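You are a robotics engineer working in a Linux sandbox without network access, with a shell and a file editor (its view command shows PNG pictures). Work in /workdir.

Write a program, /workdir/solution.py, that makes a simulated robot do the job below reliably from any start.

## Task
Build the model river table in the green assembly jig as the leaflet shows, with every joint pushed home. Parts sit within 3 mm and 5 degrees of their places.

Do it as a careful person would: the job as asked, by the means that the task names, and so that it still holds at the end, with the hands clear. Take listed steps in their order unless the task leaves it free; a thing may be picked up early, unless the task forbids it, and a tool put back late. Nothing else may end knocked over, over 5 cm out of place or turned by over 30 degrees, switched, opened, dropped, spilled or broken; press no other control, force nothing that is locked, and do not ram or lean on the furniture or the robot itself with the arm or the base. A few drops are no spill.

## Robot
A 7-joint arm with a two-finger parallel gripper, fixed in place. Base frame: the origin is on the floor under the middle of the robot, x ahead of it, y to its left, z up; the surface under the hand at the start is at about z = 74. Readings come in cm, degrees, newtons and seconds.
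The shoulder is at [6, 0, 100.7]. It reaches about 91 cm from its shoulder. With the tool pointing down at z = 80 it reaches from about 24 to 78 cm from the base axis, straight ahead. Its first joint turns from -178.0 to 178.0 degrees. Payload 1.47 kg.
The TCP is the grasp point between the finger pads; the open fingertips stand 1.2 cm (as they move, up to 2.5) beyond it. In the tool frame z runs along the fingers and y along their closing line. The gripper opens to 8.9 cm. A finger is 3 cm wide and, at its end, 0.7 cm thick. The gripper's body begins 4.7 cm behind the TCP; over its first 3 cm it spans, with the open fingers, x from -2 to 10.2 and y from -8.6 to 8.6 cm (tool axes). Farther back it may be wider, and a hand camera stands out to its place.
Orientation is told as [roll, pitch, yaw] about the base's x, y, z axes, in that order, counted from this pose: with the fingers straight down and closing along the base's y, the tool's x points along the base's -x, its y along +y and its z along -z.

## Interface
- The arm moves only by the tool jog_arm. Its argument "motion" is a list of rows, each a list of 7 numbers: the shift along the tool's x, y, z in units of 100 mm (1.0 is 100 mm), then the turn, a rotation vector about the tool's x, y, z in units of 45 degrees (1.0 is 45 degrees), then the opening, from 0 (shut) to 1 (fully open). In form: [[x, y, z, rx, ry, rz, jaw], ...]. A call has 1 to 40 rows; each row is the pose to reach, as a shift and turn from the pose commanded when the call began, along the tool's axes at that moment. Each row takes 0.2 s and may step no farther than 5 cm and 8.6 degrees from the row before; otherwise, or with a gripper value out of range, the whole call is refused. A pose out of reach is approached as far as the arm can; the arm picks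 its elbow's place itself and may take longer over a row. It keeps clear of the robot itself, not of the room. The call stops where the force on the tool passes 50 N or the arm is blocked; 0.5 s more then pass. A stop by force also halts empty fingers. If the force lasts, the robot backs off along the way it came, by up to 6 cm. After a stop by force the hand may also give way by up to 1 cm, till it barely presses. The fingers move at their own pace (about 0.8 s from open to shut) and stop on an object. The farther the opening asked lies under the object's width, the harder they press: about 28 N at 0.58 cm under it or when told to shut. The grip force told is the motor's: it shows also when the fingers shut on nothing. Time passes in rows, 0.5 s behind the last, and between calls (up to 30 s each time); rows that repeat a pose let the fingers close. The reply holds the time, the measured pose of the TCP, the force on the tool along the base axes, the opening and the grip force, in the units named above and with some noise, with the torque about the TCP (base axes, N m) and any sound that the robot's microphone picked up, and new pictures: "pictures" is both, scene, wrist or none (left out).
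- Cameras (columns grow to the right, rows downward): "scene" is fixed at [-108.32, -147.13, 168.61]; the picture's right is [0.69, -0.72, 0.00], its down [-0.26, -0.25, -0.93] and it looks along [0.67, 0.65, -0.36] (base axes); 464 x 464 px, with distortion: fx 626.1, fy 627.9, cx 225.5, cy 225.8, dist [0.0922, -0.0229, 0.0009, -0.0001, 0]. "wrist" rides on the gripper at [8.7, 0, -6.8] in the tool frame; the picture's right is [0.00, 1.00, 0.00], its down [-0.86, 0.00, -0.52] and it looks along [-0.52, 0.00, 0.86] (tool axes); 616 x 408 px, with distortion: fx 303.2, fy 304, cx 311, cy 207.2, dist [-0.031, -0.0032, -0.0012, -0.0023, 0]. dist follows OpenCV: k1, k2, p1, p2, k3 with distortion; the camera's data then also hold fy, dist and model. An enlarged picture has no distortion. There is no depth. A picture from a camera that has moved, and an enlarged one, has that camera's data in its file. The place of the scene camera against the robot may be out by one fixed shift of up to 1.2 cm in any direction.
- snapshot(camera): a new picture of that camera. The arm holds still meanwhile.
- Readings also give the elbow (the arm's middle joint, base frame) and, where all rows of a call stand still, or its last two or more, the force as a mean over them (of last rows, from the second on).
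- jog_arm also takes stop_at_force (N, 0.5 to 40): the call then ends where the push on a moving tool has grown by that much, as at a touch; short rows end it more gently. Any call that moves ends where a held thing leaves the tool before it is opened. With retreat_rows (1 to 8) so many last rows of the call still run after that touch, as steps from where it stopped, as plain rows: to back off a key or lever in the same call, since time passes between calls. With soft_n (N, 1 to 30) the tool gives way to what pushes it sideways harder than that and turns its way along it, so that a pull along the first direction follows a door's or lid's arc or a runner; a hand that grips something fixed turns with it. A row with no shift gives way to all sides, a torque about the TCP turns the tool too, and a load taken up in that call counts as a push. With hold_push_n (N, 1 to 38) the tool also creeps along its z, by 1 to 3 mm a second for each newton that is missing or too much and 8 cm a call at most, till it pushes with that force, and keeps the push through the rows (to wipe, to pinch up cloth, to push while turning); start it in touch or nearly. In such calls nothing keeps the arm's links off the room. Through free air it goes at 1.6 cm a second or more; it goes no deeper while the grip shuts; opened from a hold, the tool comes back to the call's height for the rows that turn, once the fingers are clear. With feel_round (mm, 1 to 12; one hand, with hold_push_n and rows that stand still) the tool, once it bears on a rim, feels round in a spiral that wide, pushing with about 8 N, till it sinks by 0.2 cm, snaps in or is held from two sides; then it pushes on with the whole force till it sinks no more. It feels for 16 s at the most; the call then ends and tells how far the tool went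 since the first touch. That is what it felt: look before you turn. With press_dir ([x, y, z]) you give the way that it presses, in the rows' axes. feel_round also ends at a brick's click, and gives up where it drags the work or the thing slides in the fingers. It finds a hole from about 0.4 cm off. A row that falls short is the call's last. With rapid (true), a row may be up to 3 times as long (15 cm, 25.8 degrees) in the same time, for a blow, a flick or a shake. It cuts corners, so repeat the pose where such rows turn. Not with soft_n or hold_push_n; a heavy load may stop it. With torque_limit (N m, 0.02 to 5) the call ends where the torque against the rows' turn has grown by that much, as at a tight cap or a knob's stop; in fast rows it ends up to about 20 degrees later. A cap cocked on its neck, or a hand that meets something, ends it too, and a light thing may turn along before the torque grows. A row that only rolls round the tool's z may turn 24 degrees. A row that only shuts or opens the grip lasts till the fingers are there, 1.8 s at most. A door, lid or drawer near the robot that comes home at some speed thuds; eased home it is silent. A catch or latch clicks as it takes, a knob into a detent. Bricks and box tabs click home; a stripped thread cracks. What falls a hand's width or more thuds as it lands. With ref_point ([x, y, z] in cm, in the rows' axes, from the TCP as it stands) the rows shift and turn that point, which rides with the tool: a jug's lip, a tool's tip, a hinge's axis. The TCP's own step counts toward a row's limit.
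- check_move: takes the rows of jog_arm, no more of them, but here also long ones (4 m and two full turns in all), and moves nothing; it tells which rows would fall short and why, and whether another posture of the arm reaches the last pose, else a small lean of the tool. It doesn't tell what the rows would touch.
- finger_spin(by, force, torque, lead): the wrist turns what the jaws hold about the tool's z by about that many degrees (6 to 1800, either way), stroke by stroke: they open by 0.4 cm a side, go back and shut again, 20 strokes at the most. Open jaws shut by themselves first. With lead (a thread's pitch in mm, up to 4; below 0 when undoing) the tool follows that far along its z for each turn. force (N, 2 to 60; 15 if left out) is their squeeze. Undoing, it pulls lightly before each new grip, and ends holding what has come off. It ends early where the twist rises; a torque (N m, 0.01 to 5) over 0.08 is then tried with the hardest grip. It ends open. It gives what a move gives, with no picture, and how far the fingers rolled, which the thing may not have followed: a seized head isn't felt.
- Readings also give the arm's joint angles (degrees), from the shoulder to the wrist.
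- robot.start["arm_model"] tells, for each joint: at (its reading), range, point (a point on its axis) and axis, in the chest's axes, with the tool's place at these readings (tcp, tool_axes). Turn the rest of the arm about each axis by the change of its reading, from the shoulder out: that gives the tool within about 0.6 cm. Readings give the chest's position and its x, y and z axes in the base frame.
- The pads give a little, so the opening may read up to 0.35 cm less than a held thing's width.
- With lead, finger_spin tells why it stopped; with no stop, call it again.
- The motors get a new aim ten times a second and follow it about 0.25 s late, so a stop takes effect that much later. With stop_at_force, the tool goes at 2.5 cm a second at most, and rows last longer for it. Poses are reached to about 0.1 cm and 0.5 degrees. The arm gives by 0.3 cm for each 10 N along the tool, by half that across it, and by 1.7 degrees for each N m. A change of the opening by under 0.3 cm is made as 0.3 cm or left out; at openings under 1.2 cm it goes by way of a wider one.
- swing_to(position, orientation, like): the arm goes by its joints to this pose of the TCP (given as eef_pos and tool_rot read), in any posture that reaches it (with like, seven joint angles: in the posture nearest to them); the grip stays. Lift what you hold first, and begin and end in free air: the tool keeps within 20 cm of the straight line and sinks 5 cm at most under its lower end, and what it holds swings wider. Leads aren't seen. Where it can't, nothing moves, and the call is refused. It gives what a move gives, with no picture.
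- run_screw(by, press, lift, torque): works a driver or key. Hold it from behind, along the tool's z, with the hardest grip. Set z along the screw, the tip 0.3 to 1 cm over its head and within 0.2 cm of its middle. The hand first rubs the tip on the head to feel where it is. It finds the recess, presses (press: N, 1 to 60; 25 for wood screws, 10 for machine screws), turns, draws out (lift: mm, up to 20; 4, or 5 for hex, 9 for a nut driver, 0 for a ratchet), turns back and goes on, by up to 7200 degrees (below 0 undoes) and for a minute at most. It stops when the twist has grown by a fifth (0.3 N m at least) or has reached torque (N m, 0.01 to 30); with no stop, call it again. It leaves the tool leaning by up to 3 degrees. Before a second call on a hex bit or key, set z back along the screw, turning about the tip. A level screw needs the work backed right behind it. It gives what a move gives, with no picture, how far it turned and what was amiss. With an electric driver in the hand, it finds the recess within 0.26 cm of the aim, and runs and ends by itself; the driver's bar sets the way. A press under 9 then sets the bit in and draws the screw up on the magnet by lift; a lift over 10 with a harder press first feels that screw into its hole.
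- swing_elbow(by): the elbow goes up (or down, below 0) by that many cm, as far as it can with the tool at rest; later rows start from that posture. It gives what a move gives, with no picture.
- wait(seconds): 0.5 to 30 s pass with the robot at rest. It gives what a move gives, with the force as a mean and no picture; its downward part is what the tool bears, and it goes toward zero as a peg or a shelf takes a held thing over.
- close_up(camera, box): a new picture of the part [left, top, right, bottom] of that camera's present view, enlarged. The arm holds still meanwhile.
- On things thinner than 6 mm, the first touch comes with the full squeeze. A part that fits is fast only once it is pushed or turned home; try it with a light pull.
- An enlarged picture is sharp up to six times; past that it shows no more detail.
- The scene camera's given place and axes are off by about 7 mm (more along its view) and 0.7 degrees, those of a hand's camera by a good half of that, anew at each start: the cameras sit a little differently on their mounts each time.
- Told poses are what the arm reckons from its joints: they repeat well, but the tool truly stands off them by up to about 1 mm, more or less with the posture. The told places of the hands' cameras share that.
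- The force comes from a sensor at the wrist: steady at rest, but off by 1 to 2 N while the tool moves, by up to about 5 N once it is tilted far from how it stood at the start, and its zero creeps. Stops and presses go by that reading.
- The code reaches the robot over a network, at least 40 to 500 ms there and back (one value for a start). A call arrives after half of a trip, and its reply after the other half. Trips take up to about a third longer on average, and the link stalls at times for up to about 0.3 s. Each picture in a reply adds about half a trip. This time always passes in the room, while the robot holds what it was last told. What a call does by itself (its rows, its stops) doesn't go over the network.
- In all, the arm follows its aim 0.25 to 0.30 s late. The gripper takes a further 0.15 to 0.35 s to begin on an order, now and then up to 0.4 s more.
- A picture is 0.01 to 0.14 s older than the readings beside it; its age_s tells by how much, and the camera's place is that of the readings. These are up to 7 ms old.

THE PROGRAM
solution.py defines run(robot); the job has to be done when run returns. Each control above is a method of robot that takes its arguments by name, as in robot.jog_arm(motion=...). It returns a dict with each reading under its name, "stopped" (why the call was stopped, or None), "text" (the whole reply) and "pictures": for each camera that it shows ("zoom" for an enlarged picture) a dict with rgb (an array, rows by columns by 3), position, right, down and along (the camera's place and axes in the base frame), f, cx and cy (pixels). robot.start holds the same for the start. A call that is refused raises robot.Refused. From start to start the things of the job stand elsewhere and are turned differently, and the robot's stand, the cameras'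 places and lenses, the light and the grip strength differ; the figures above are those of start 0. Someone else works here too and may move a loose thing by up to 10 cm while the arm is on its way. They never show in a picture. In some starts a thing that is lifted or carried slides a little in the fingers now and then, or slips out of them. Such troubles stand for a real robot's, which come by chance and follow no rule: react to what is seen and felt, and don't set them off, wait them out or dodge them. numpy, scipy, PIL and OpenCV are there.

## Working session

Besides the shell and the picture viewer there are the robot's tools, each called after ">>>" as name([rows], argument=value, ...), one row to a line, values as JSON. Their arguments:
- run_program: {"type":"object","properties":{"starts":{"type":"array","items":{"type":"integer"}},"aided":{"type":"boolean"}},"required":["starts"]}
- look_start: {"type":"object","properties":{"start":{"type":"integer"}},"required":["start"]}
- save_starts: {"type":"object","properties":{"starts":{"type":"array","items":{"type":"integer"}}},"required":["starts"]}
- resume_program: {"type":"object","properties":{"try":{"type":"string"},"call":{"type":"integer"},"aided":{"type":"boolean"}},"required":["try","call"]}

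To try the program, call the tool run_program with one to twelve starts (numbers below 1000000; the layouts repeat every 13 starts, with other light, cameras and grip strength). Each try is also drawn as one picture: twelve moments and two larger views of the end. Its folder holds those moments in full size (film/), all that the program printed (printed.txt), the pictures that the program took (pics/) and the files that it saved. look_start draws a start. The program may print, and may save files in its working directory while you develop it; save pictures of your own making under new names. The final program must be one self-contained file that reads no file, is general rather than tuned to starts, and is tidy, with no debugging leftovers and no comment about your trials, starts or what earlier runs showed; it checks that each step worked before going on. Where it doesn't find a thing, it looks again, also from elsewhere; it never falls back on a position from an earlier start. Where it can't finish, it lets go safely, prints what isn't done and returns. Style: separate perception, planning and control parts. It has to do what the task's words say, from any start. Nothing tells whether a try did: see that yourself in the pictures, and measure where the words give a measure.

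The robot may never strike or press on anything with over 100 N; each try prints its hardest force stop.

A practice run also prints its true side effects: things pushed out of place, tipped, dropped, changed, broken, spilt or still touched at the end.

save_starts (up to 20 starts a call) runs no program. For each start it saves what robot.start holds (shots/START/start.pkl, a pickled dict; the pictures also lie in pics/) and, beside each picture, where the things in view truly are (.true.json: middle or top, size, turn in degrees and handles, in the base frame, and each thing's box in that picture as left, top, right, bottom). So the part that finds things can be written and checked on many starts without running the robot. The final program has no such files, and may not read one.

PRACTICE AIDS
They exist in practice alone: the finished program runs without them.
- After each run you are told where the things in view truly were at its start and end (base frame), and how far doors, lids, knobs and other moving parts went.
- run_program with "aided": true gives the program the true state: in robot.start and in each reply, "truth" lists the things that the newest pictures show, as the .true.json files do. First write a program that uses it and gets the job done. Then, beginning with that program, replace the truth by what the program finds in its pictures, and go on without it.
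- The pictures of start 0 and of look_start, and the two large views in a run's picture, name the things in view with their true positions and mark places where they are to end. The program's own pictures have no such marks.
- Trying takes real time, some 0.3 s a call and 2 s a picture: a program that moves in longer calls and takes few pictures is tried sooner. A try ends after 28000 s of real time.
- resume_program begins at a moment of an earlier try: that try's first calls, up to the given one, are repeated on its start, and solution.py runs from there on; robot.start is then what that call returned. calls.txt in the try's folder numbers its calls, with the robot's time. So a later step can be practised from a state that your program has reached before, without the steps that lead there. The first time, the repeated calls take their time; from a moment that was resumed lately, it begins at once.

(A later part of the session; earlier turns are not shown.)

```bash
cd /workdir; ls; ls src dev runs; wc -l src/* dev/*.py; cat src/00_head.py
```

```text
dev
pics
runs
shots
solution.py
src
start0
dev:
a.png
b.png
base.py
c.png
cal.py
lib.py
m_scene.png
m_wrist.png
mont.py
ov.py
rect.py
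t1.py
t2.py
t3.py

runs:
002_start1
003_start11
004_start11
005_start11
006_start11
007_start11
008_start11
009_start11

src:
00_head.py
10_models.py
20_vision.py
  141 src/00_head.py
  189 src/10_models.py
  154 src/20_vision.py
   82 dev/base.py
   51 dev/cal.py
   34 dev/lib.py
   11 dev/mont.py
   16 dev/ov.py
   32 dev/rect.py
   23 dev/t1.py
   18 dev/t2.py
   15 dev/t3.py
  766 total
"""Builds the model river table in the green jig, in the order of the leaflet.

Lengths are in cm, angles in degrees, forces in N; a pose is a 4 x 4 matrix.
Parts: geometry, models, perception, planning, control, and the job itself.
"""
import itertools
from dataclasses import dataclass

import cv2
import numpy as np
from scipy import ndimage
from scipy.interpolate import CubicSpline
from scipy.optimize import least_squares
from scipy.spatial import ConvexHull
from scipy.spatial.transform import Rotation


class Trouble(Exception):
    """A step did not work out."""


# ======================================================================================
# Geometry
# ======================================================================================

def make_pose(position=(0, 0, 0), rotation=None):
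    pose = np.eye(4)
    pose[:3, 3] = position
    if rotation is not None:
        pose[:3, :3] = rotation
    return pose


def shift(x=0.0, y=0.0, z=0.0):
    return make_pose((x, y, z))


def turn(x=0.0, y=0.0, z=0.0):
    """The pose turned by this rotation vector."""
    return make_pose(rotation=cv2.Rodrigues(np.radians([x, y, z], dtype=float))[0])


def invert(pose):
    return make_pose(-pose[:3, :3].T @ pose[:3, 3], pose[:3, :3].T)


def carry(pose, points):
    return np.asarray(points, float) @ pose[:3, :3].T + pose[:3, 3]


def rotation_vector(pose):
    return Rotation.from_matrix(pose[:3, :3]).as_rotvec(degrees=True)


def twist_of(pose):
    """Shift and rotation vector of a pose, as six numbers."""
    return np.r_[pose[:3, 3], rotation_vector(pose)]


def pose_of(twist):
    return shift(*twist[:3]) @ turn(*twist[3:])


def difference(first, second):
    """Distance and angle between two poses."""
    twist = twist_of(invert(first) @ second)
    return np.linalg.norm(twist[:3]), np.linalg.norm(twist[3:])


def heading(vector):
    return np.degrees(np.arctan2(vector[1], vector[0]))


def wrap(angle):
    return (angle + 180.0) % 360.0 - 180.0


def unit(vectors):
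    return vectors / (np.linalg.norm(vectors, axis=-1, keepdims=True) + 1e-12)


def box_corners(low, high):
    return np.array(list(itertools.product(*zip(low, high))), float)


class Boxes:
    """A set of oriented boxes."""

    def __init__(self, centres, axes, halves):
        self.centres = np.reshape(centres, (-1, 3))
        self.axes = np.reshape(axes, (-1, 3, 3))
        self.halves = np.reshape(halves, (-1, 3))

    @classmethod
    def spanning(cls, spans):
        """Upright boxes, each given by two opposite corners."""
        spans = np.reshape(np.array(spans, float), (-1, 2, 3))
        return cls(spans.mean(1), np.tile(np.eye(3), (len(spans), 1, 1)), np.abs(spans[:, 1] - spans[:, 0]) / 2)

    @classmethod
    def joined(cls, sets):
        sets = list(sets) or [cls.spanning([])]
        return cls(*(np.concatenate([getattr(s, name) for s in sets]) for name in ("centres", "axes", "halves")))

    def at(self, pose):
        return Boxes(carry(pose, self.centres), pose[:3, :3] @ self.axes, self.halves)

    def grown(self, margin):
        return Boxes(self.centres, self.axes, self.halves + margin)

    def corners(self):
        signs = box_corners((-1, -1, -1), (1, 1, 1))
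        return (self.centres[:, None] + np.einsum("nij,nkj->nki", self.axes, signs * self.halves[:, None])).reshape(-1, 3)

    def gap_to(self, other, far=6.0):
        """The least gap between the two sets along a separating axis; below 0 they overlap."""
        apart = other.centres[None] - self.centres[:, None]
        radii = np.linalg.norm(self.halves, axis=1)[:, None] + np.linalg.norm(other.halves, axis=1)
        i, j = np.nonzero(np.linalg.norm(apart, axis=2) - radii < far)
        if not len(i):
            return far
        a, b = self.axes[i].transpose(0, 2, 1), other.axes[j].transpose(0, 2, 1)
        crossed = np.cross(a[:, :, None], b[:, None]).reshape(-1, 9, 3)
        axes = np.concatenate([a, b, unit(crossed)], axis=1)
        reach = (np.abs(axes @ self.axes[i]) @ self.halves[i][:, :, None]
                 + np.abs(axes @ other.axes[j]) @ other.halves[j][:, :, None])
        gaps = (np.abs(axes @ apart[i, j][:, :, None]) - reach)[..., 0]
        gaps[:, 6:][np.linalg.norm(crossed, axis=2) < 1e-3] = -np.inf
        return min(far, gaps.max(1).min())

    def hide(self, eye, points):
        """Which of the points lie behind or in a box, seen from the eye."""
        hidden = np.zeros(len(points), bool)
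        for centre, axes, half in zip(self.centres, self.axes, self.halves):
            start, ray = (eye - centre) @ axes, (points - eye) @ axes + 1e-9
            first, second = (-half - start) / ray, (half - start) / ray
            enter, leave = np.minimum(first, second).max(1), np.maximum(first, second).min(1)
            hidden |= (enter < leave) & (enter < 1) & (enter > 0)
        return hidden
```

```bash
cd /workdir; cat src/10_models.py; cat src/20_vision.py
```

```text
# ======================================================================================
# Models: the parts, the jig and the hand. A part's x runs along it, z up from its foot.
# ======================================================================================

class Shape:
    """A solid made of convex pieces, with sample points on its sharp edges."""

    def __init__(self, pieces, spans, circles=(), spacing=0.2):
        hulls = [ConvexHull(piece) for piece in pieces]
        self.pieces = [hull.points[hull.vertices] for hull in hulls]
        self.planes = [np.unique(hull.equations.round(7), axis=0) for hull in hulls]
        self.boxes = Boxes.spanning(spans)
        self.vertices = np.concatenate(self.pieces)
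        self.centre = (self.vertices.min(0) + self.vertices.max(0)) / 2
        self.size = np.ptp(self.vertices, axis=0)
        self.spacing = spacing
        points, tangents = self._sharp(*self._sample_edges(hulls))
        for centre, radius in circles:
            angles = np.linspace(0, 2 * np.pi, 24, endpoint=False)
            spokes = np.c_[np.cos(angles), np.sin(angles), 0 * angles]
            points = np.r_[points, centre + radius * spokes]
            tangents = np.r_[tangents, np.cross([0, 0, 1], spokes)]
        self.points, self.tangents = points, tangents

    def _sample_edges(self, hulls):
        points, tangents = [], []
        for hull in hulls:
            for face, neighbours in enumerate(hull.neighbors):
                for corner, other in enumerate(neighbours):
                    if other < face or hull.equations[face, :3] @ hull.equations[other, :3] > 0.95:
                        continue
                    start, end = hull.points[np.delete(hull.simplices[face], corner)]
                    count = int(round(np.linalg.norm(end - start) / self.spacing))
                    for k in range(count):
                        points.append(start + (end - start) * (k + 0.5) / count)
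                        tangents.append(unit(end - start))
        return np.array(points), np.array(tangents)

    def _sharp(self, points, tangents):
        """Leaves out the seams between pieces, where the solid fills half or all of a small ring."""
        first = unit(np.cross(tangents, [0.31, 0.53, 0.79]))
        second = np.cross(tangents, first)
        angles = np.linspace(0, 2 * np.pi, 72, endpoint=False)[:, None]
        ring = points[:, None] + 0.01 * (np.cos(angles) * first[:, None] + np.sin(angles) * second[:, None])
        inside = np.zeros(ring.shape[:2], bool)
        for piece, planes in zip(self.pieces, self.planes):
            near = ((points > piece.min(0) - 0.02) & (points < piece.max(0) + 0.02)).all(1)
            inside[near] |= (ring[near] @ planes[:, :3].T + planes[:, 3] < 1e-6).all(2)
        filled = inside.mean(1)
        keep = (np.abs(filled - 0.5) > 0.05) & (filled < 0.95)
        _, distinct = np.unique(points[keep].round(3), axis=0, return_index=True)
        return points[keep][distinct], tangents[keep][distinct]

    def hide(self, eye, points):
        """Which of the points the solid hides from the eye; both in the shape's own frame."""
        hidden = np.zeros(len(points), bool)
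        rays = eye - points
        least = 0.012 / np.linalg.norm(rays, axis=1)
        for planes in self.planes:
            rate = rays @ planes[:, :3].T + 1e-12
            when = -(points @ planes[:, :3].T + planes[:, 3] + 1e-3) / rate
            enter = np.where(rate < 0, when, 0.0).max(1)
            leave = np.where(rate > 0, when, 1.0).min(1)
            hidden |= leave - np.maximum(enter, 0.0) > least
        return hidden


def strip(left, right, low, high, left_top=None, right_top=None, chamfer=0.0):
    """Convex pieces between two lines in plan; the top lines, if given, make a chamfer."""
    levels = [(left, low), (right, low), (left, high - chamfer), (right, high - chamfer),
              (left if left_top is None else left_top, high), (right if right_top is None else right_top, high)]
    return [np.array([[*line[k], z] for line, z in levels for k in (i, i + 1)]) for i in range(len(left) - 1)]


def rectangle(x0, x1, half, inset=0.0):
    x0, x1, half = x0 + inset, x1 - inset, half - inset
    return [(x0, -half), (x1, -half), (x1, half), (x0, half), (x0, -half)]


def block(x0, x1, half, low, high, chamfer=0.0):
    levels = ((0.0, low), (0.0, high - chamfer), (chamfer, high))
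    return [np.array([[x, y, z] for inset, z in levels for x, y in rectangle(x0, x1, half, inset)])]


def frame(outer, hole, low, high, chamfer=0.0, open_end=False):
    """A block with a rectangular hole; an open end, towards -x, is left without a chamfer."""
    top = rectangle(outer[0] - chamfer * open_end, *outer[1:], chamfer)
    return strip(rectangle(*outer), rectangle(*hole), low, high, top, rectangle(*hole, -chamfer), chamfer)


def plate(profile, half):
    return [np.array([[x, y, z] for x, z in profile for y in (-half, half)])]


def peg(x, radius, low, high):
    angles = np.linspace(0, 2 * np.pi, 24, endpoint=False)
    return [np.array([[x + radius * np.cos(a), radius * np.sin(a), z] for a in angles for z in (low, high)])]


def mirrored(pieces, axis=0):
    flip = np.where(np.arange(3) == axis, -1, 1)
    return list(pieces) + [np.array(piece) * flip for piece in pieces]


TRESTLE = 9.5                   # from the jig's middle to each foot, leg and bearer
MORTISE = (1.37, 2.83, 0.63)
DOWEL = 5.2
JIG_PLATE = 0.9
JIG_SCREWS = np.array([[x, y, 0.1] for x in (-4.5, 4.5) for y in (-6.6, 6.6)])
RIVER_BANK = CubicSpline(np.arange(-15, 15.1, 1.5),
                         [2.74, 2.70, 2.40, 1.93, 1.47, 1.12, 0.99, 1.11, 1.43, 1.82, 2.17,
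                          2.40, 2.49, 2.46, 2.39, 2.30, 2.19, 2.07, 1.91, 1.68, 1.40])
BANK_STEPS = np.linspace(-15, 15, 41)
BANK_SPANS = np.linspace(-15, 15, 21)


def foot_shape():
    half = (plate([(3.6, 1.2), (6, 1.2), (6, 1.6), (3.6, 2.54)], 1.3)
            + frame((0.83, 3.6, 1.3), MORTISE, 1.2, 2.6, 0.06))
    return Shape(block(-6, 6, 1.3, 0, 1.2) + mirrored(half),
                 [[(-6, -1.3, 0), (6, 1.3, 1.6)], [(-4.8, -1.3, 1.6), (4.8, 1.3, 2.6)]])


def rail_shape():
    pieces = block(-12, 12, 0.8, 0.7, 2.05, 0.06) + block(-8.15, 8.15, 0.8, 0, 0.7)
    return Shape(pieces + mirrored(block(10.85, 12, 0.8, 0, 0.7)), [[(-12, -0.8, 0), (12, 0.8, 2.05)]])


def leg_shape():
    half = (block(1.4, 2.8, 0.6, 0, 1.35) + block(0.83, 2.8, 0.6, 4.3, 9.85) + block(1.4, 2.8, 0.6, 9.85, 11.35, 0.08)
            + plate([(2.8, 5.4), (4.7, 9.1), (4.7, 9.85), (2.8, 9.85)], 0.6))
    spans = [[(0.83, -0.6, 4.3), (2.8, 0.6, 9.85)], [(2.8, -0.6, 6.2), (4.7, 0.6, 9.85)],
             [(1.4, -0.6, 9.85), (2.8, 0.6, 11.35)]]
    return Shape(block(-2.8, 2.8, 0.6, 1.35, 4.3) + mirrored(half),
                 [[(-2.8, -0.6, 0), (2.8, 0.6, 4.3)]] + mirrored(spans))


def stretcher_shape():
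    end = frame((8.87, 13.5, 0.8), (10.05, 11.53, 0.39), 0, 2.2)
    return Shape(block(-8.87, 8.87, 1.2, 0, 2.2, 0.06) + mirrored(end),
                 [[(-8.87, -1.2, 0), (8.87, 1.2, 2.2)], [(-13.5, -0.8, 0), (13.5, 0.8, 2.2)]])


def wedge_shape():
    return Shape(plate([(-0.5, 0), (0.5, 0), (0.85, 5.2), (-0.85, 5.2)], 0.35),
                 [[(-0.85, -0.35, 0), (0.85, 0.35, 5.2)]], spacing=0.1)


def bearer_shape():
    half = frame((0, 6.8, 1.3), MORTISE, 0, 1.6, 0.06, open_end=True) + peg(DOWEL, 0.39, 1.6, 3.1)
    rims = [((x, 0, z), radius) for x in (-DOWEL, DOWEL) for z, radius in ((3.1, 0.4), (3.2, 0.3))]
    pegs = mirrored([[(DOWEL - 0.4, -0.4, 1.6), (DOWEL + 0.4, 0.4, 3.2)]])
    return Shape(mirrored(half), [[(-6.8, -1.3, 0), (6.8, 1.3, 1.6)]] + pegs, rims)


def bank_spans(lower, upper):
    return [[(a, min(lower(a), lower(b)), 0), (b, max(upper(a), upper(b)), 1.6)]
            for a, b in zip(BANK_SPANS, BANK_SPANS[1:])]


def walnut_shape():
    """Its origin lies midway between its two holes."""
    def live_edge(x):
        return RIVER_BANK(x) + 0.05 - DOWEL
    straight, live = np.c_[BANK_STEPS, np.full(len(BANK_STEPS), 2.2)], np.c_[BANK_STEPS, live_edge(BANK_STEPS)]
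    pieces = strip(straight, live, 0, 1.6, None, live + [0, 0.12], 0.12)
    holes = [((x, 0, 1.6), 0.44) for x in (-TRESTLE, TRESTLE)]
    return Shape(pieces, bank_spans(live_edge, lambda x: 2.2), holes, spacing=0.25)


def river_shape():
    pieces = strip(np.c_[BANK_STEPS, RIVER_BANK(BANK_STEPS)], np.c_[BANK_STEPS, -RIVER_BANK(-BANK_STEPS)], 0, 1.6)
    return Shape(pieces, bank_spans(lambda x: -RIVER_BANK(-x), RIVER_BANK), spacing=0.25)


def jig_shape():
    """Its origin lies in the middle of the plate's top."""
    def wall(half, start, end):
        return [(TRESTLE - half, start), (TRESTLE - half, end), (TRESTLE + half, end), (TRESTLE + half, start)]
    pocket = strip(wall(2.55, 3, 7.25), wall(1.35, 3, 6.05), 0, 0.6, wall(2.43, 3.12, 7.13), wall(1.47, 3.12, 6.17), 0.12)
    walls = mirrored(mirrored([[(TRESTLE - 2.55, 3, 0), (TRESTLE + 2.55, 7.25, 0.6)]]), 1)
    return Shape(block(-14, 14, 8, -JIG_PLATE, 0) + mirrored(mirrored(pocket), 1),
                 [[(-14, -8, -JIG_PLATE), (14, 8, 0)]] + walls, spacing=0.3)


def holder_shape():
    return Shape(block(-10, 10, 4, 0, 2), [[(-10, -4, 0), (10, 4, 2)]], spacing=0.3)


# ======================================================================================
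# Perception
# ======================================================================================

class Shot:
    """One picture of the hand camera. `told` is its reported pose, `mount_error` the correction."""

    def __init__(self, picture, mount_error, blockers=None):
        u, _, vt = np.linalg.svd(np.c_[picture["right"], picture["down"], picture["along"]])
        self.told = make_pose(picture["position"], u @ vt)
        self.pose = self.told @ mount_error
        self.rgb = np.asarray(picture["rgb"])
        self.focal = np.array([picture["f"], picture.get("fy", picture["f"])], float)
        self.middle = np.array([picture["cx"], picture["cy"]], float)
        self.distortion = picture.get("dist")
        self.blockers = blockers or Boxes.spanning([])
        self._blurred = {}

    @property
    def eye(self):
        return self.pose[:3, 3]

    def project(self, points):
        """Pixel coordinates and depths of points."""
        local = (points - self.eye) @ self.pose[:3, :3]
        depth = np.maximum(local[..., 2], 1e-3)
        x, y = np.clip(local[..., 0] / depth, -1.6, 1.6), np.clip(local[..., 1] / depth, -1.6, 1.6)
        if self.distortion is not None:
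            k1, k2, p1, p2, k3 = self.distortion
            r2 = x * x + y * y
            gain = 1 + r2 * (k1 + r2 * (k2 + r2 * k3))
            x, y = (x * gain + 2 * p1 * x * y + p2 * (r2 + 2 * x * x),
                    y * gain + p1 * (r2 + 2 * y * y) + 2 * p2 * x * y)
        return np.stack([x, y], axis=-1) * self.focal + self.middle, depth

    def covers(self, pixels, border=3):
        height, width = self.rgb.shape[:2]
        return ((pixels > border) & (pixels < [width - 1 - border, height - 1 - border])).all(-1)

    def sees(self, points):
        seen = self.covers(self.project(points)[0])
        seen[seen] = ~self.blockers.hide(self.eye, points[seen])
        return seen

    def log_image(self, blur):
        blur = round(blur * 2) / 2
        if blur not in self._blurred:
            self._blurred[blur] = cv2.GaussianBlur(np.log(self.rgb.astype(np.float32) + 25), (0, 0), blur)
        return self._blurred[blur]


def sample(image, pixels):
    """Bilinear values of an image at an array of pixel coordinates."""
    grid = pixels.reshape(len(pixels), -1, 2).astype(np.float32)
    values = cv2.remap(image, grid, None, cv2.INTER_LINEAR, borderMode=cv2.BORDER_REPLICATE)
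    return values.reshape(pixels.shape[:-1] + image.shape[2:])


@dataclass
class EdgeMatches:
    """For each model edge point, the nearest steps in the picture across that edge."""
    points: np.ndarray
    offsets: np.ndarray         # cm, at the point's distance
    strengths: np.ndarray       # 0 to 1
    slopes: np.ndarray          # change of the offset with the six numbers of the pose
    pixel: np.ndarray           # cm per pixel


def match_edges(shape, pose, shot, visible, reach):
    points, tangents = shape.points[visible], shape.tangents[visible]
    pixels, depth = shot.project(carry(pose, points))
    ahead = shot.project(carry(pose, points + 0.01 * tangents))[0] - pixels
    pixel = depth / shot.focal[0]
    along = unit(ahead)
    across = along[:, ::-1] * [1, -1]
    step = np.maximum(0.7, reach / pixel / 16)
    image = shot.log_image(max(1.0, 0.8 * np.median(step)))
    grid = (pixels[:, None, None] + step[:, None, None, None]
            * (np.arange(-18, 19)[:, None, None] * across[:, None, None] + 1.5 * np.arange(-2, 3)[:, None] * along[:, None, None]))
    values = sample(image, grid)
    profile = values.mean(2)
    rise = np.linalg.norm(profile[:, 2:] - profile[:, :-2], axis=2)
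    drift = np.linalg.norm(values[:, 1:-1, 4] - values[:, 1:-1, 0], axis=2) / 3
    before, here, after = rise[:, :-2], rise[:, 1:-1], rise[:, 2:]
    contrast = np.maximum(here - 1.5 * drift[:, 1:-1] - 0.012, 0)
    strength = contrast / (contrast + 0.05) * (here >= before) * (here > after) * shot.covers(grid[:, 2:-2, 2], 1)
    place = np.arange(-16, 17) + np.clip(0.5 * (after - before) / (2 * here - before - after + 1e-9), -0.5, 0.5)
    best = np.argsort(-strength, axis=1)[:, :5]
    slopes = np.empty((len(points), 6))
    for k, nudge in enumerate(np.eye(6) * 0.01):
        moved = shot.project(carry(pose @ pose_of(nudge), points))[0]
        slopes[:, k] = ((moved - pixels) * across).sum(1) * pixel / 0.01
    usable = np.linalg.norm(ahead, axis=1) * pixel > 0.003
    offsets = np.take_along_axis(place, best, 1) * (step * pixel)[:, None]
    return EdgeMatches(points[usable], offsets[usable], np.take_along_axis(strength, best, 1)[usable],
                       slopes[usable], pixel[usable])


@dataclass
class Fit:
    pose: np.ndarray
    support: float = 0.0        # the share of the visible edges that the pictures show
    seen: float = 0.0           # cm of visible edge
    spread: np.ndarray = None   # standard deviations of the six numbers of the pose


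def visible_edges(shape, pose, shot, occluders):
    world = carry(pose, shape.points)
    visible = shot.sees(world)
    for other, other_pose in [(shape, pose)] + list(occluders):
        back = invert(other_pose)
        visible[visible] = ~other.hide(carry(back, shot.eye), carry(back, world[visible]))
    return visible


def fit_pose(shape, guess, shots, leeway, reach, occluders=()):
    """Lays the shape's edges on those of the pictures.

    `leeway` gives how far each of the six numbers of the pose, in the shape's axes and about
    its centre, may be off; `reach` how far an edge may lie from where the guess puts it.
    """
    pose, centre = guess, shift(*shape.centre)
    to_centre = np.eye(6)
    to_centre[:3, 3:] = np.radians(np.cross(np.eye(3), shape.centre)).T
    prior = to_centre.T @ np.diag(1 / np.square(leeway)) @ to_centre
    reaches = [reach]
    while reaches[-1] > 0.15:
        reaches.append(reaches[-1] / 2.5)
    for level in reaches + [0.08]:
        found = []
        for shot in shots:
            visible = visible_edges(shape, pose, shot, occluders)
            if visible.sum() >= 8:
                found.append(match_edges(shape, pose, shot, visible, level))
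        if not found:
            return Fit(guess, spread=np.array(leeway, float))
        offsets, strengths, slopes, pixel = (np.concatenate([getattr(m, name) for m in found])
                                             for name in ("offsets", "strengths", "slopes", "pixel"))
        strayed = np.linalg.solve(to_centre, twist_of(invert(guess @ centre) @ pose @ centre))
        trust = shape.spacing / (0.012 ** 2 + (0.3 * pixel) ** 2)
        change = np.zeros(6)
        for width in np.geomspace(0.6 * level, 0.18 * level, 12):
            errors = offsets - (slopes @ change)[:, None]
            likely = strengths * np.exp(-0.5 * errors ** 2 / (width ** 2 + (0.6 * pixel[:, None]) ** 2))
            likely /= likely.sum(1, keepdims=True) + 0.15
            normal = slopes.T @ (slopes * (trust * likely.sum(1))[:, None]) + prior
            change += np.linalg.solve(normal, slopes.T @ (trust * (likely * errors).sum(1)) - prior @ (strayed + change))
        pose = pose @ pose_of(change)
    close = np.abs(offsets - (slopes @ change)[:, None]) < np.maximum(0.03, 0.9 * pixel[:, None])
    support = np.minimum((strengths * close).max(1) / 0.4, 1).mean()
    spread = np.sqrt(np.diag(to_centre @ np.linalg.inv(normal) @ to_centre.T))
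    return Fit(pose, support, len(pixel) * shape.spacing, spread)
```

```bash
cd /workdir; cat dev/base.py dev/lib.py dev/t1.py dev/cal.py dev/t2.py dev/mont.py dev/rect.py
```

```text
import numpy as np, cv2, pickle, os, time
from scipy.spatial.transform import Rotation as Rot
R0=np.diag([-1.,1,-1])
def rpy2R(r): return Rot.from_euler('xyz',r,degrees=True).as_matrix()@R0
def R2rpy(R): return Rot.from_matrix(R@R0).as_euler('xyz',degrees=True)
class A:
    def __init__(s,robot):
        s.r=robot; s.last=robot.start; s.jaw=min(1,robot.start['finger_gap']/8.88); s.n=0
        s.p=np.array(s.last['eef_pos']); s.R=rpy2R(s.last['tool_rot'])
    def upd(s,r):
        if 'eef_pos' in r: s.last=r
        return r
    def go(s,p,R=None,jaw=None,step=4.0,**kw):
        R=s.R if R is None else R; p=np.array(p,float)
        if jaw is not None: s.jaw=jaw
        d=s.R.T@(p-s.p); rv=Rot.from_matrix(s.R.T@R).as_rotvec(degrees=True)
        n=int(max(1,np.ceil(np.linalg.norm(d)/step),np.ceil(np.linalg.norm(rv)/8)))
        rows=[[*(d*k/n/10),*(rv*k/n/45),s.jaw] for k in range(1,n+1)]
        rows=[[float(v) for v in r] for r in rows]
        r=s.upd(s.r.jog_arm(motion=rows+[rows[-1]],**kw))
        if r['stopped']: 
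            print('STOP',r['stopped']); s.p=np.array(r['eef_pos']); s.R=rpy2R(r['tool_rot'])
        else: s.p,s.R=p,R
        print('go',np.round(p,2),np.round(R2rpy(R),1),'->',r['eef_pos'],r['tool_rot'],r['joint angles'],r['contact_force'])
        return r
    def save(s,r,name):
        pickle.dump(r,open(name+'.pkl','wb'))
        for c,p in r['pictures'].items(): cv2.imwrite(f'{name}_{c}.png',p['rgb'][...,::-1])
    def snap(s,name,cam='wrist'):
        r=s.r.snapshot(camera=cam); s.save(r,name); return r
    def zoom(s,name,box,cam='wrist'):
        r=s.r.close_up(camera=cam,box=box); s.save(r,name); return r
CAMP=np.array([8.65,0,-6.76]); CAMA=np.array([-0.5168,0,0.8562])
def view(target,dist,pitch,yaw):
    R=rpy2R([0,pitch,yaw])
    return np.array(target)-R@CAMA*dist-R@CAMP, R
def proj(pic,P):
    d=np.atleast_2d(P)-pic['position']
    z=d@pic['along']
    return np.c_[pic['f']*(d@pic['right'])/z+pic['cx'],pic.get('fy',pic['f'])*(d@pic['down'])/z+pic['cy']]
def zoomat(a,name,pic,P,w):
    u,v=proj(pic,P)[0]; h=w*408/616
    u=np.clip(u,w/2,616-w/2); v=np.clip(v,h/2,408-h/2)
    return a.zoom(name,[float(x) for x in (u-w/2,v-h/2,u+w/2,v+h/2)])
MR=Rot.from_euler("xyz",[-31.137,0,90],degrees=True).as_matrix()
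def meas(r):
    w=r["pictures"]["wrist"]; R=np.c_[w["right"],w["down"],w["along"]]; u,s,vt=np.linalg.svd(R)
    return np.array(r["eef_pos"]),u@vt@MR.T
class Kin:
    def __init__(s,start):
        m=start['arm_model']; C=np.array(start['chest axes']).T; c=np.array(start['chest position'])
        s.at=np.radians(m['at']); s.lim=np.radians(m['range'])
        s.pt=np.array(m['point'])@C.T+c; s.ax=np.array(m['axis'])@C.T; s.ax/=np.linalg.norm(s.ax,axis=1)[:,None]
        s.p0=C@m['tcp']+c; s.R0=C@np.array(m['tool_axes']).T
    def fk(s,q):
        R=np.eye(3); t=np.zeros(3); P=[];A=[]
        for i in range(7):
            P.append(R@s.pt[i]+t); A.append(R@s.ax[i])
            Ri=cv2.Rodrigues(s.ax[i]*(q[i]-s.at[i]))[0]
            t=t+R@(s.pt[i]-Ri@s.pt[i]); R=R@Ri
        return R@s.p0+t,R@s.R0,np.array(P),np.array(A)
    def ik(s,p,R):
        az=np.arctan2(p[1],p[0]-6); yaw=np.arctan2(-R[1,0],-R[0,0])
        q=np.array([az,0.2,0,1.7,0,1.3,(az-yaw+2*np.pi)%(2*np.pi)-np.pi])
        for it in range(60):
            pp,RR,P,A=s.fk(q)
            e=np.r_[(p-pp)/30,cv2.Rodrigues(R@RR.T)[0].ravel()]
            if np.linalg.norm(e)<1e-4: break
            J=np.r_[np.cross(A,pp-P).T/30,A.T]; J[:,2]=0
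            d=J.T@np.linalg.solve(J@J.T+1e-4*np.eye(6),e)
            q+=d*min(1,0.3/np.abs(d).max())
        q[6]=(q[6]+np.pi)%(2*np.pi)-np.pi
        return np.degrees(q),np.linalg.norm(e)
def swing(a,k,p,R):
    q,e=k.ik(np.array(p,float),R)
    t=a.last['time_s']
    try: r=a.upd(a.r.swing_to(position=[float(x) for x in p],orientation=[float(x) for x in R2rpy(R)],like=[float(x) for x in q]))
    except a.r.Refused as ex:
        print('refused',ex,q.round(),e); return None
    a.p,a.R=np.array(p,float),R
    print('swing',np.round(p,2),R2rpy(R).round(1),q.round(),round(e,4),'->',r['eef_pos'],r['tool_rot'],r['joint angles'],r['stopped'],round(r['time_s']-t,1))
    return r
import glob,sys,pickle,time
sys.path.insert(0,'/workdir/dev')
exec(''.join(open(f).read() for f in sorted(glob.glob('/workdir/src/[0-9]*.py'))))
from mont import mont
np.set_printoptions(precision=3,suppress=True,linewidth=160)
X11=pose_of([0.189,0.375,-0.101,0.3,-0.11,-0.222])
def pk(f): return list(pickle.load(open(f,'rb'))['pictures'].values())[0]
def LS(n,ids,run='007_start11'): return [Shot(pk(f'/workdir/runs/{run}/{n}_{i}.pkl'),X11) for i in ids]
def draw(shot,items,occ=(),sc=1):
    im=np.ascontiguousarray(cv2.resize(shot.rgb[...,::-1],None,fx=sc,fy=sc,interpolation=cv2.INTER_CUBIC))
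    for shape,pose in items:
        v=visible_edges(shape,pose,shot,occ)
        for p in shot.project(carry(pose,shape.points[v]))[0]:
            cv2.circle(im,tuple(int(round(x)) for x in ((p+.5)*sc-.5)*16),12,(255,255,0),-1,cv2.LINE_AA,4)
    return im
def edge_report(shape,pose,shots,occ=(),sym=True):
    rows={}
    for shot in shots:
        v=visible_edges(shape,pose,shot,occ)
        if v.sum()<8: continue
        m=match_edges(shape,pose,shot,v,0.08)
        tan={tuple(p):t for p,t in zip(shape.points,shape.tangents)}
        for p,o,s,sl in zip(m.points,m.offsets,m.strengths,m.slopes):
            t=tan[tuple(p)]; ax=np.argmax(np.abs(t))
            if abs(t[ax])<0.999: key=('slant',)
            else: key=('xyz'[ax],)+tuple(np.round(np.abs(np.delete(p,ax)),2))
            k=np.argmin(np.abs(o)+10*(s<0.2))
            sg=np.sign(p+1e-9)
            if s[k]>0.2 and abs(o[k])<0.12: rows.setdefault(key,[]).append((*(sl[:3]*sg),o[k]))
    for k,r in sorted(rows.items(),key=str):
        r=np.array(r)
        if len(r)>6:
            d=np.linalg.solve(r[:,:3].T@r[:,:3]+0.03*len(r)*np.eye(3),r[:,:3].T@r[:,3])
            print('   ',k[0],np.array(k[1:]),len(r),d, ' <<<' if np.abs(d).max()>0.015 else '')
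from lib import *
t=time.time()
S=dict(foot=foot_shape(),rail=rail_shape(),leg=leg_shape(),st=stretcher_shape(),wedge=wedge_shape(),bear=bearer_shape(),wal=walnut_shape(),riv=river_shape(),jig=jig_shape(),hold=holder_shape())
print(time.time()-t,{k:len(s.points) for k,s in S.items()})
def P(x,y,z,a): return shift(x,y,z)@turn(z=a)
hold=(S['hold'],P(57.3,-27.3,74,90))
cases=[('foot',P(36.2,-40.1,74,-2),LS('footT',(0,1))+LS('footS',(0,1)),()),
('bear',P(49.4,-45.1,74,-45),LS('bearT',(0,1))+LS('bearS',(0,1)),()),
('rail',P(36.3,3,74,-67),LS('railT',(0,1))+LS('railS',(0,1)),()),
('st',P(27.1,13.6,74,96),LS('strT',(0,1))+LS('strS',(0,1)),()),
('leg',P(57.3,-19.8,74.8,0),LS('legT',(0,))+LS('legS',(0,1)),(hold,)),
('wedge',P(57.3,-30.1,74.8,90),LS('legT',(2,))+LS('wedS',(0,)),(hold,)),
('wal',P(48.3,26.1,74,0),LS('wal0',(0,1,2))+LS('walS',(0,1,2)),()),
('riv',P(48.3,34.7,74,0),LS('riv',(0,1,2))+LS('walS',(3,4,5)),()),
('jig',P(50.8,3.2,74.9,90),LS('jigT',range(4))+LS('j0',range(4),'005_start11')+LS('j1',range(4),'005_start11'),()),
('hold',hold[1],LS('legT',(2,3))+LS('wedS',(0,))+LS('legS',(2,)),())]
ims=[]
for k,g,shots,occ in cases:
    t=time.time(); f=fit_pose(S[k],g@pose_of([.2,.2,0,0,0,1]),shots,[1,1,.2,1,1,5],0.8,occ)
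    print(k,twist_of(f.pose),round(f.support,2),round(f.seen),f.spread,round(time.time()-t,2))
    edge_report(S[k],f.pose,shots,occ)
    ims.append(draw(shots[-1] if k!='jig' else shots[5],[(S[k],f.pose)],occ))
mont(ims,3)
import sys,pickle,glob; sys.path.insert(0,'/workdir/dev')
from base import *
from scipy.optimize import least_squares
from scipy import ndimage as ndi
def crosses(rgb):
    f=cv2.GaussianBlur(rgb.astype(np.float32),(0,0),1.0)
    m=(f[...,0]>f[...,1]*0.99)
    m=ndi.binary_fill_holes(m)
    lab,n=ndi.label(ndi.binary_opening(m,iterations=2)); out=[]
    for i,sl in enumerate(ndi.find_objects(lab)):
        mm=lab==i+1; A=mm.sum()
        if A<100 or A>12000 or sl[0].start==0 or sl[1].start==0 or sl[0].stop==m.shape[0] or sl[1].stop==m.shape[1]: continue
        r=np.sqrt(A/np.pi); g=np.log(f.mean(2)+1)
        k=cv2.getStructuringElement(cv2.MORPH_ELLIPSE,(int(r*.6)|1,)*2)
        bh=cv2.morphologyEx(g,cv2.MORPH_BLACKHAT,k)*ndi.binary_erosion(mm,iterations=max(1,int(r*.15)))
        if bh.max()<0.3: continue
        w=np.clip((bh/bh.max()-0.3)/0.3,0,1)
        cy,cx=ndi.center_of_mass(w); out.append((cx,cy))
    return out
def cam(pic):
    R=np.c_[pic['right'],pic['down'],pic['along']]; u,s,vt=np.linalg.svd(R)
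    return np.array(pic['position']),u@vt
def corr(pic,x):
    p,R=cam(pic); return p+R@x[:3],R@Rot.from_rotvec(x[3:6]).as_matrix()
def calib(pics,J,verbose=True):
    obs=[]
    for name,pic in pics:
        for c in crosses(pic['rgb']):
            p,R=cam(pic); d=R@[(c[0]-pic['cx'])/pic['f'],(c[1]-pic['cy'])/pic['f'],1]
            P=p+d*(75-p[2])/d[2]; obs.append((name,pic,np.array(c),P))
    from scipy.cluster.hierarchy import fclusterdata
    ids=fclusterdata(np.array([o[3] for o in obs]),2,'distance')-1
    keep=[i for i in np.unique(ids) if (ids==i).sum()>3]
    obs=[(o,keep.index(i)) for o,i in zip(obs,ids) if i in keep]
    P0=np.array([np.mean([o[3] for o,i in obs if i==k],0) for k in range(len(keep))])
    def res(x):
        out=[]
        for (name,pic,c,_),i in obs:
            p,R=corr(pic,x); d=R.T@(x[9+3*i:12+3*i]-p)
            out.append(np.array([d[0]*(1+x[6])/d[2]-(c[0]-pic['cx'])/pic['f'],d[1]*(1+x[6])/d[2]-(c[1]-pic['cy'])/pic['f']])*d[2])
        return np.r_[np.ravel(out),x[6]*FW,x[7],x[8]]
    for FW in (0.01,100):
        s=least_squares(res,np.r_[np.zeros(9),P0.ravel()],loss='soft_l1',f_scale=0.05)
        print(s.x[:3].round(3),np.degrees(s.x[3:6]).round(3),s.x[6],'rms',np.sqrt(np.mean(s.fun**2)))
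        P=s.x[9:].reshape(-1,3); print(P.round(3)); print(np.linalg.norm(P[:,None]-P,axis=2).round(3))
    if verbose:
        for ((name,*_),i),r in zip(obs,s.fun[:-3].reshape(-1,2)): print(name,i,r.round(3),end=' | ')
    return s.x[:6],P
if __name__=='__main__':
    pics=[(f.split('/')[-1][:-4],pickle.load(open(f,'rb'))['pictures']['zoom']) for f in sorted(glob.glob(sys.argv[1]+'/j*_?.pkl'))]
    calib(pics,None)
from lib import *
from cal import crosses
obs=[]
for f in sorted(glob.glob('/workdir/runs/006_start11/j*_?.pkl'))+sorted(glob.glob('/workdir/runs/005_start11/j[01]_?.pkl')):
    s=Shot(pk(f),X11)
    W=carry(shift(50.82,3.22,74.9)@turn(z=90),JIG_SCREWS)
    uv=s.project(W)[0]
    for c in crosses(s.rgb):
        d=np.linalg.norm(uv-c,axis=1)
        if d.min()<15: obs.append((s,np.array(c),d.argmin()))
print(len(obs))
def res(x,free):
    E=pose_of(x[:6]); W=carry(shift(50.82,3.22,74.9)@turn(z=90)@pose_of(x[6:12]),JIG_SCREWS*[1+x[12],1+x[13],1]); o=[]
    for s,c,i in obs:
        s.pose=s.told@E; uv,d=s.project(W[i]); o.append(((uv-s.middle)*(1+x[14])+s.middle+x[15:17]-c)*d/s.focal)
    return np.r_[np.ravel(o),x[12:]*np.where(free,1e-4,1e3)]
for free in ([0,0,0,0,0],[1,1,0,0,0],[0,0,1,0,0],[0,0,0,1,1]):
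    r=least_squares(res,np.zeros(17),args=(free,)); print(r.x[:12],r.x[12:]*[100,100,100,1,1],np.sqrt(np.mean(r.fun**2)))
import sys,cv2,numpy as np
def mont(files,cols,out='/workdir/dev/a.png',size=None,flip=False):
    im=[cv2.imread(f) if isinstance(f,str) else f for f in files]
    if flip: im=[i[::-1,::-1] for i in im]
    h=max(i.shape[0] for i in im); w=max(i.shape[1] for i in im)
    if size: im=[cv2.resize(i,size,interpolation=cv2.INTER_AREA) for i in im]; w,h=size
    im=[cv2.copyMakeBorder(i,0,h-i.shape[0],0,w-i.shape[1],0) for i in im]
    while len(im)%cols: im.append(im[0]*0)
    cv2.imwrite(out,np.vstack([np.hstack(im[i:i+cols]) for i in range(0,len(im),cols)]))
if __name__=='__main__':
    mont(sys.argv[3:],int(sys.argv[2]),'/workdir/dev/'+sys.argv[1]+'.png')
import sys; sys.path.insert(0,'/workdir/dev')
from cal import *
from mont import mont
X11=np.r_[0.189,0.375,-0.101,np.radians([0.3,-0.11,-0.222])]
def load(f):
    r=pickle.load(open(f+'.pkl','rb')); return list(r['pictures'].values())[0]
def project(pic,P,X=X11):
    p,R=corr(pic,X); d=(P-p)@R; x=d[...,0]/d[...,2]; y=d[...,1]/d[...,2]
    if 'dist' in pic:
        k1,k2,p1,p2,k3=pic['dist']; r2=x*x+y*y; g=1+k1*r2+k2*r2*r2
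        x,y=x*g+2*p1*x*y+p2*(r2+2*x*x),y*g+p1*(r2+2*y*y)+2*p2*x*y
    return pic['f']*x+pic['cx'],pic.get('fy',pic['f'])*y+pic['cy']
def rect(pics,o,e1,e2,r1,r2,s=80,X=X11,grid=1.0,gain=1):
    a=np.arange(r1[0],r1[1],1/s); b=np.arange(r2[1],r2[0],-1/s)
    P=np.array(o)+a[None,:,None]*np.array(e1)+b[:,None,None]*np.array(e2)
    out=np.zeros(P.shape,np.uint8)
    for pic in pics:
        u,v=project(pic,P,X); h,w=pic['rgb'].shape[:2]
        im=cv2.remap(pic['rgb'],u.astype(np.float32),v.astype(np.float32),cv2.INTER_CUBIC)
        ok=(u>1)&(v>1)&(u<w-2)&(v<h-2); out[ok]=im[ok]
    out=np.ascontiguousarray(out[...,::-1])
    if gain!=1: out=(255*(out/255)**(1/gain)).astype(np.uint8)
    if grid:
        for x in np.arange(np.ceil(r1[0]),r1[1],grid):
            for y in np.arange(np.ceil(r2[0]),r2[1],grid):
                c=(int(round((x-r1[0])*s)),int(round((r2[1]-y)*s))); cv2.drawMarker(out,c,(255,255,0),cv2.MARKER_CROSS,5,1)
            cv2.putText(out,f'{x:g}',(int((x-r1[0])*s),12),0,0.4,(0,255,255),1)
        for y in np.arange(np.ceil(r2[0]),r2[1],grid): cv2.putText(out,f'{y:g}',(0,int((r2[1]-y)*s)),0,0.4,(0,255,255),1)
    return out
def D(a): return np.array([np.cos(np.radians(a)),np.sin(np.radians(a)),0])
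Z=np.array([0,0,1.])
def L(n,ids,run='007_start11'): return [load(f'/workdir/runs/{run}/{n}_{i}') for i in ids]
```

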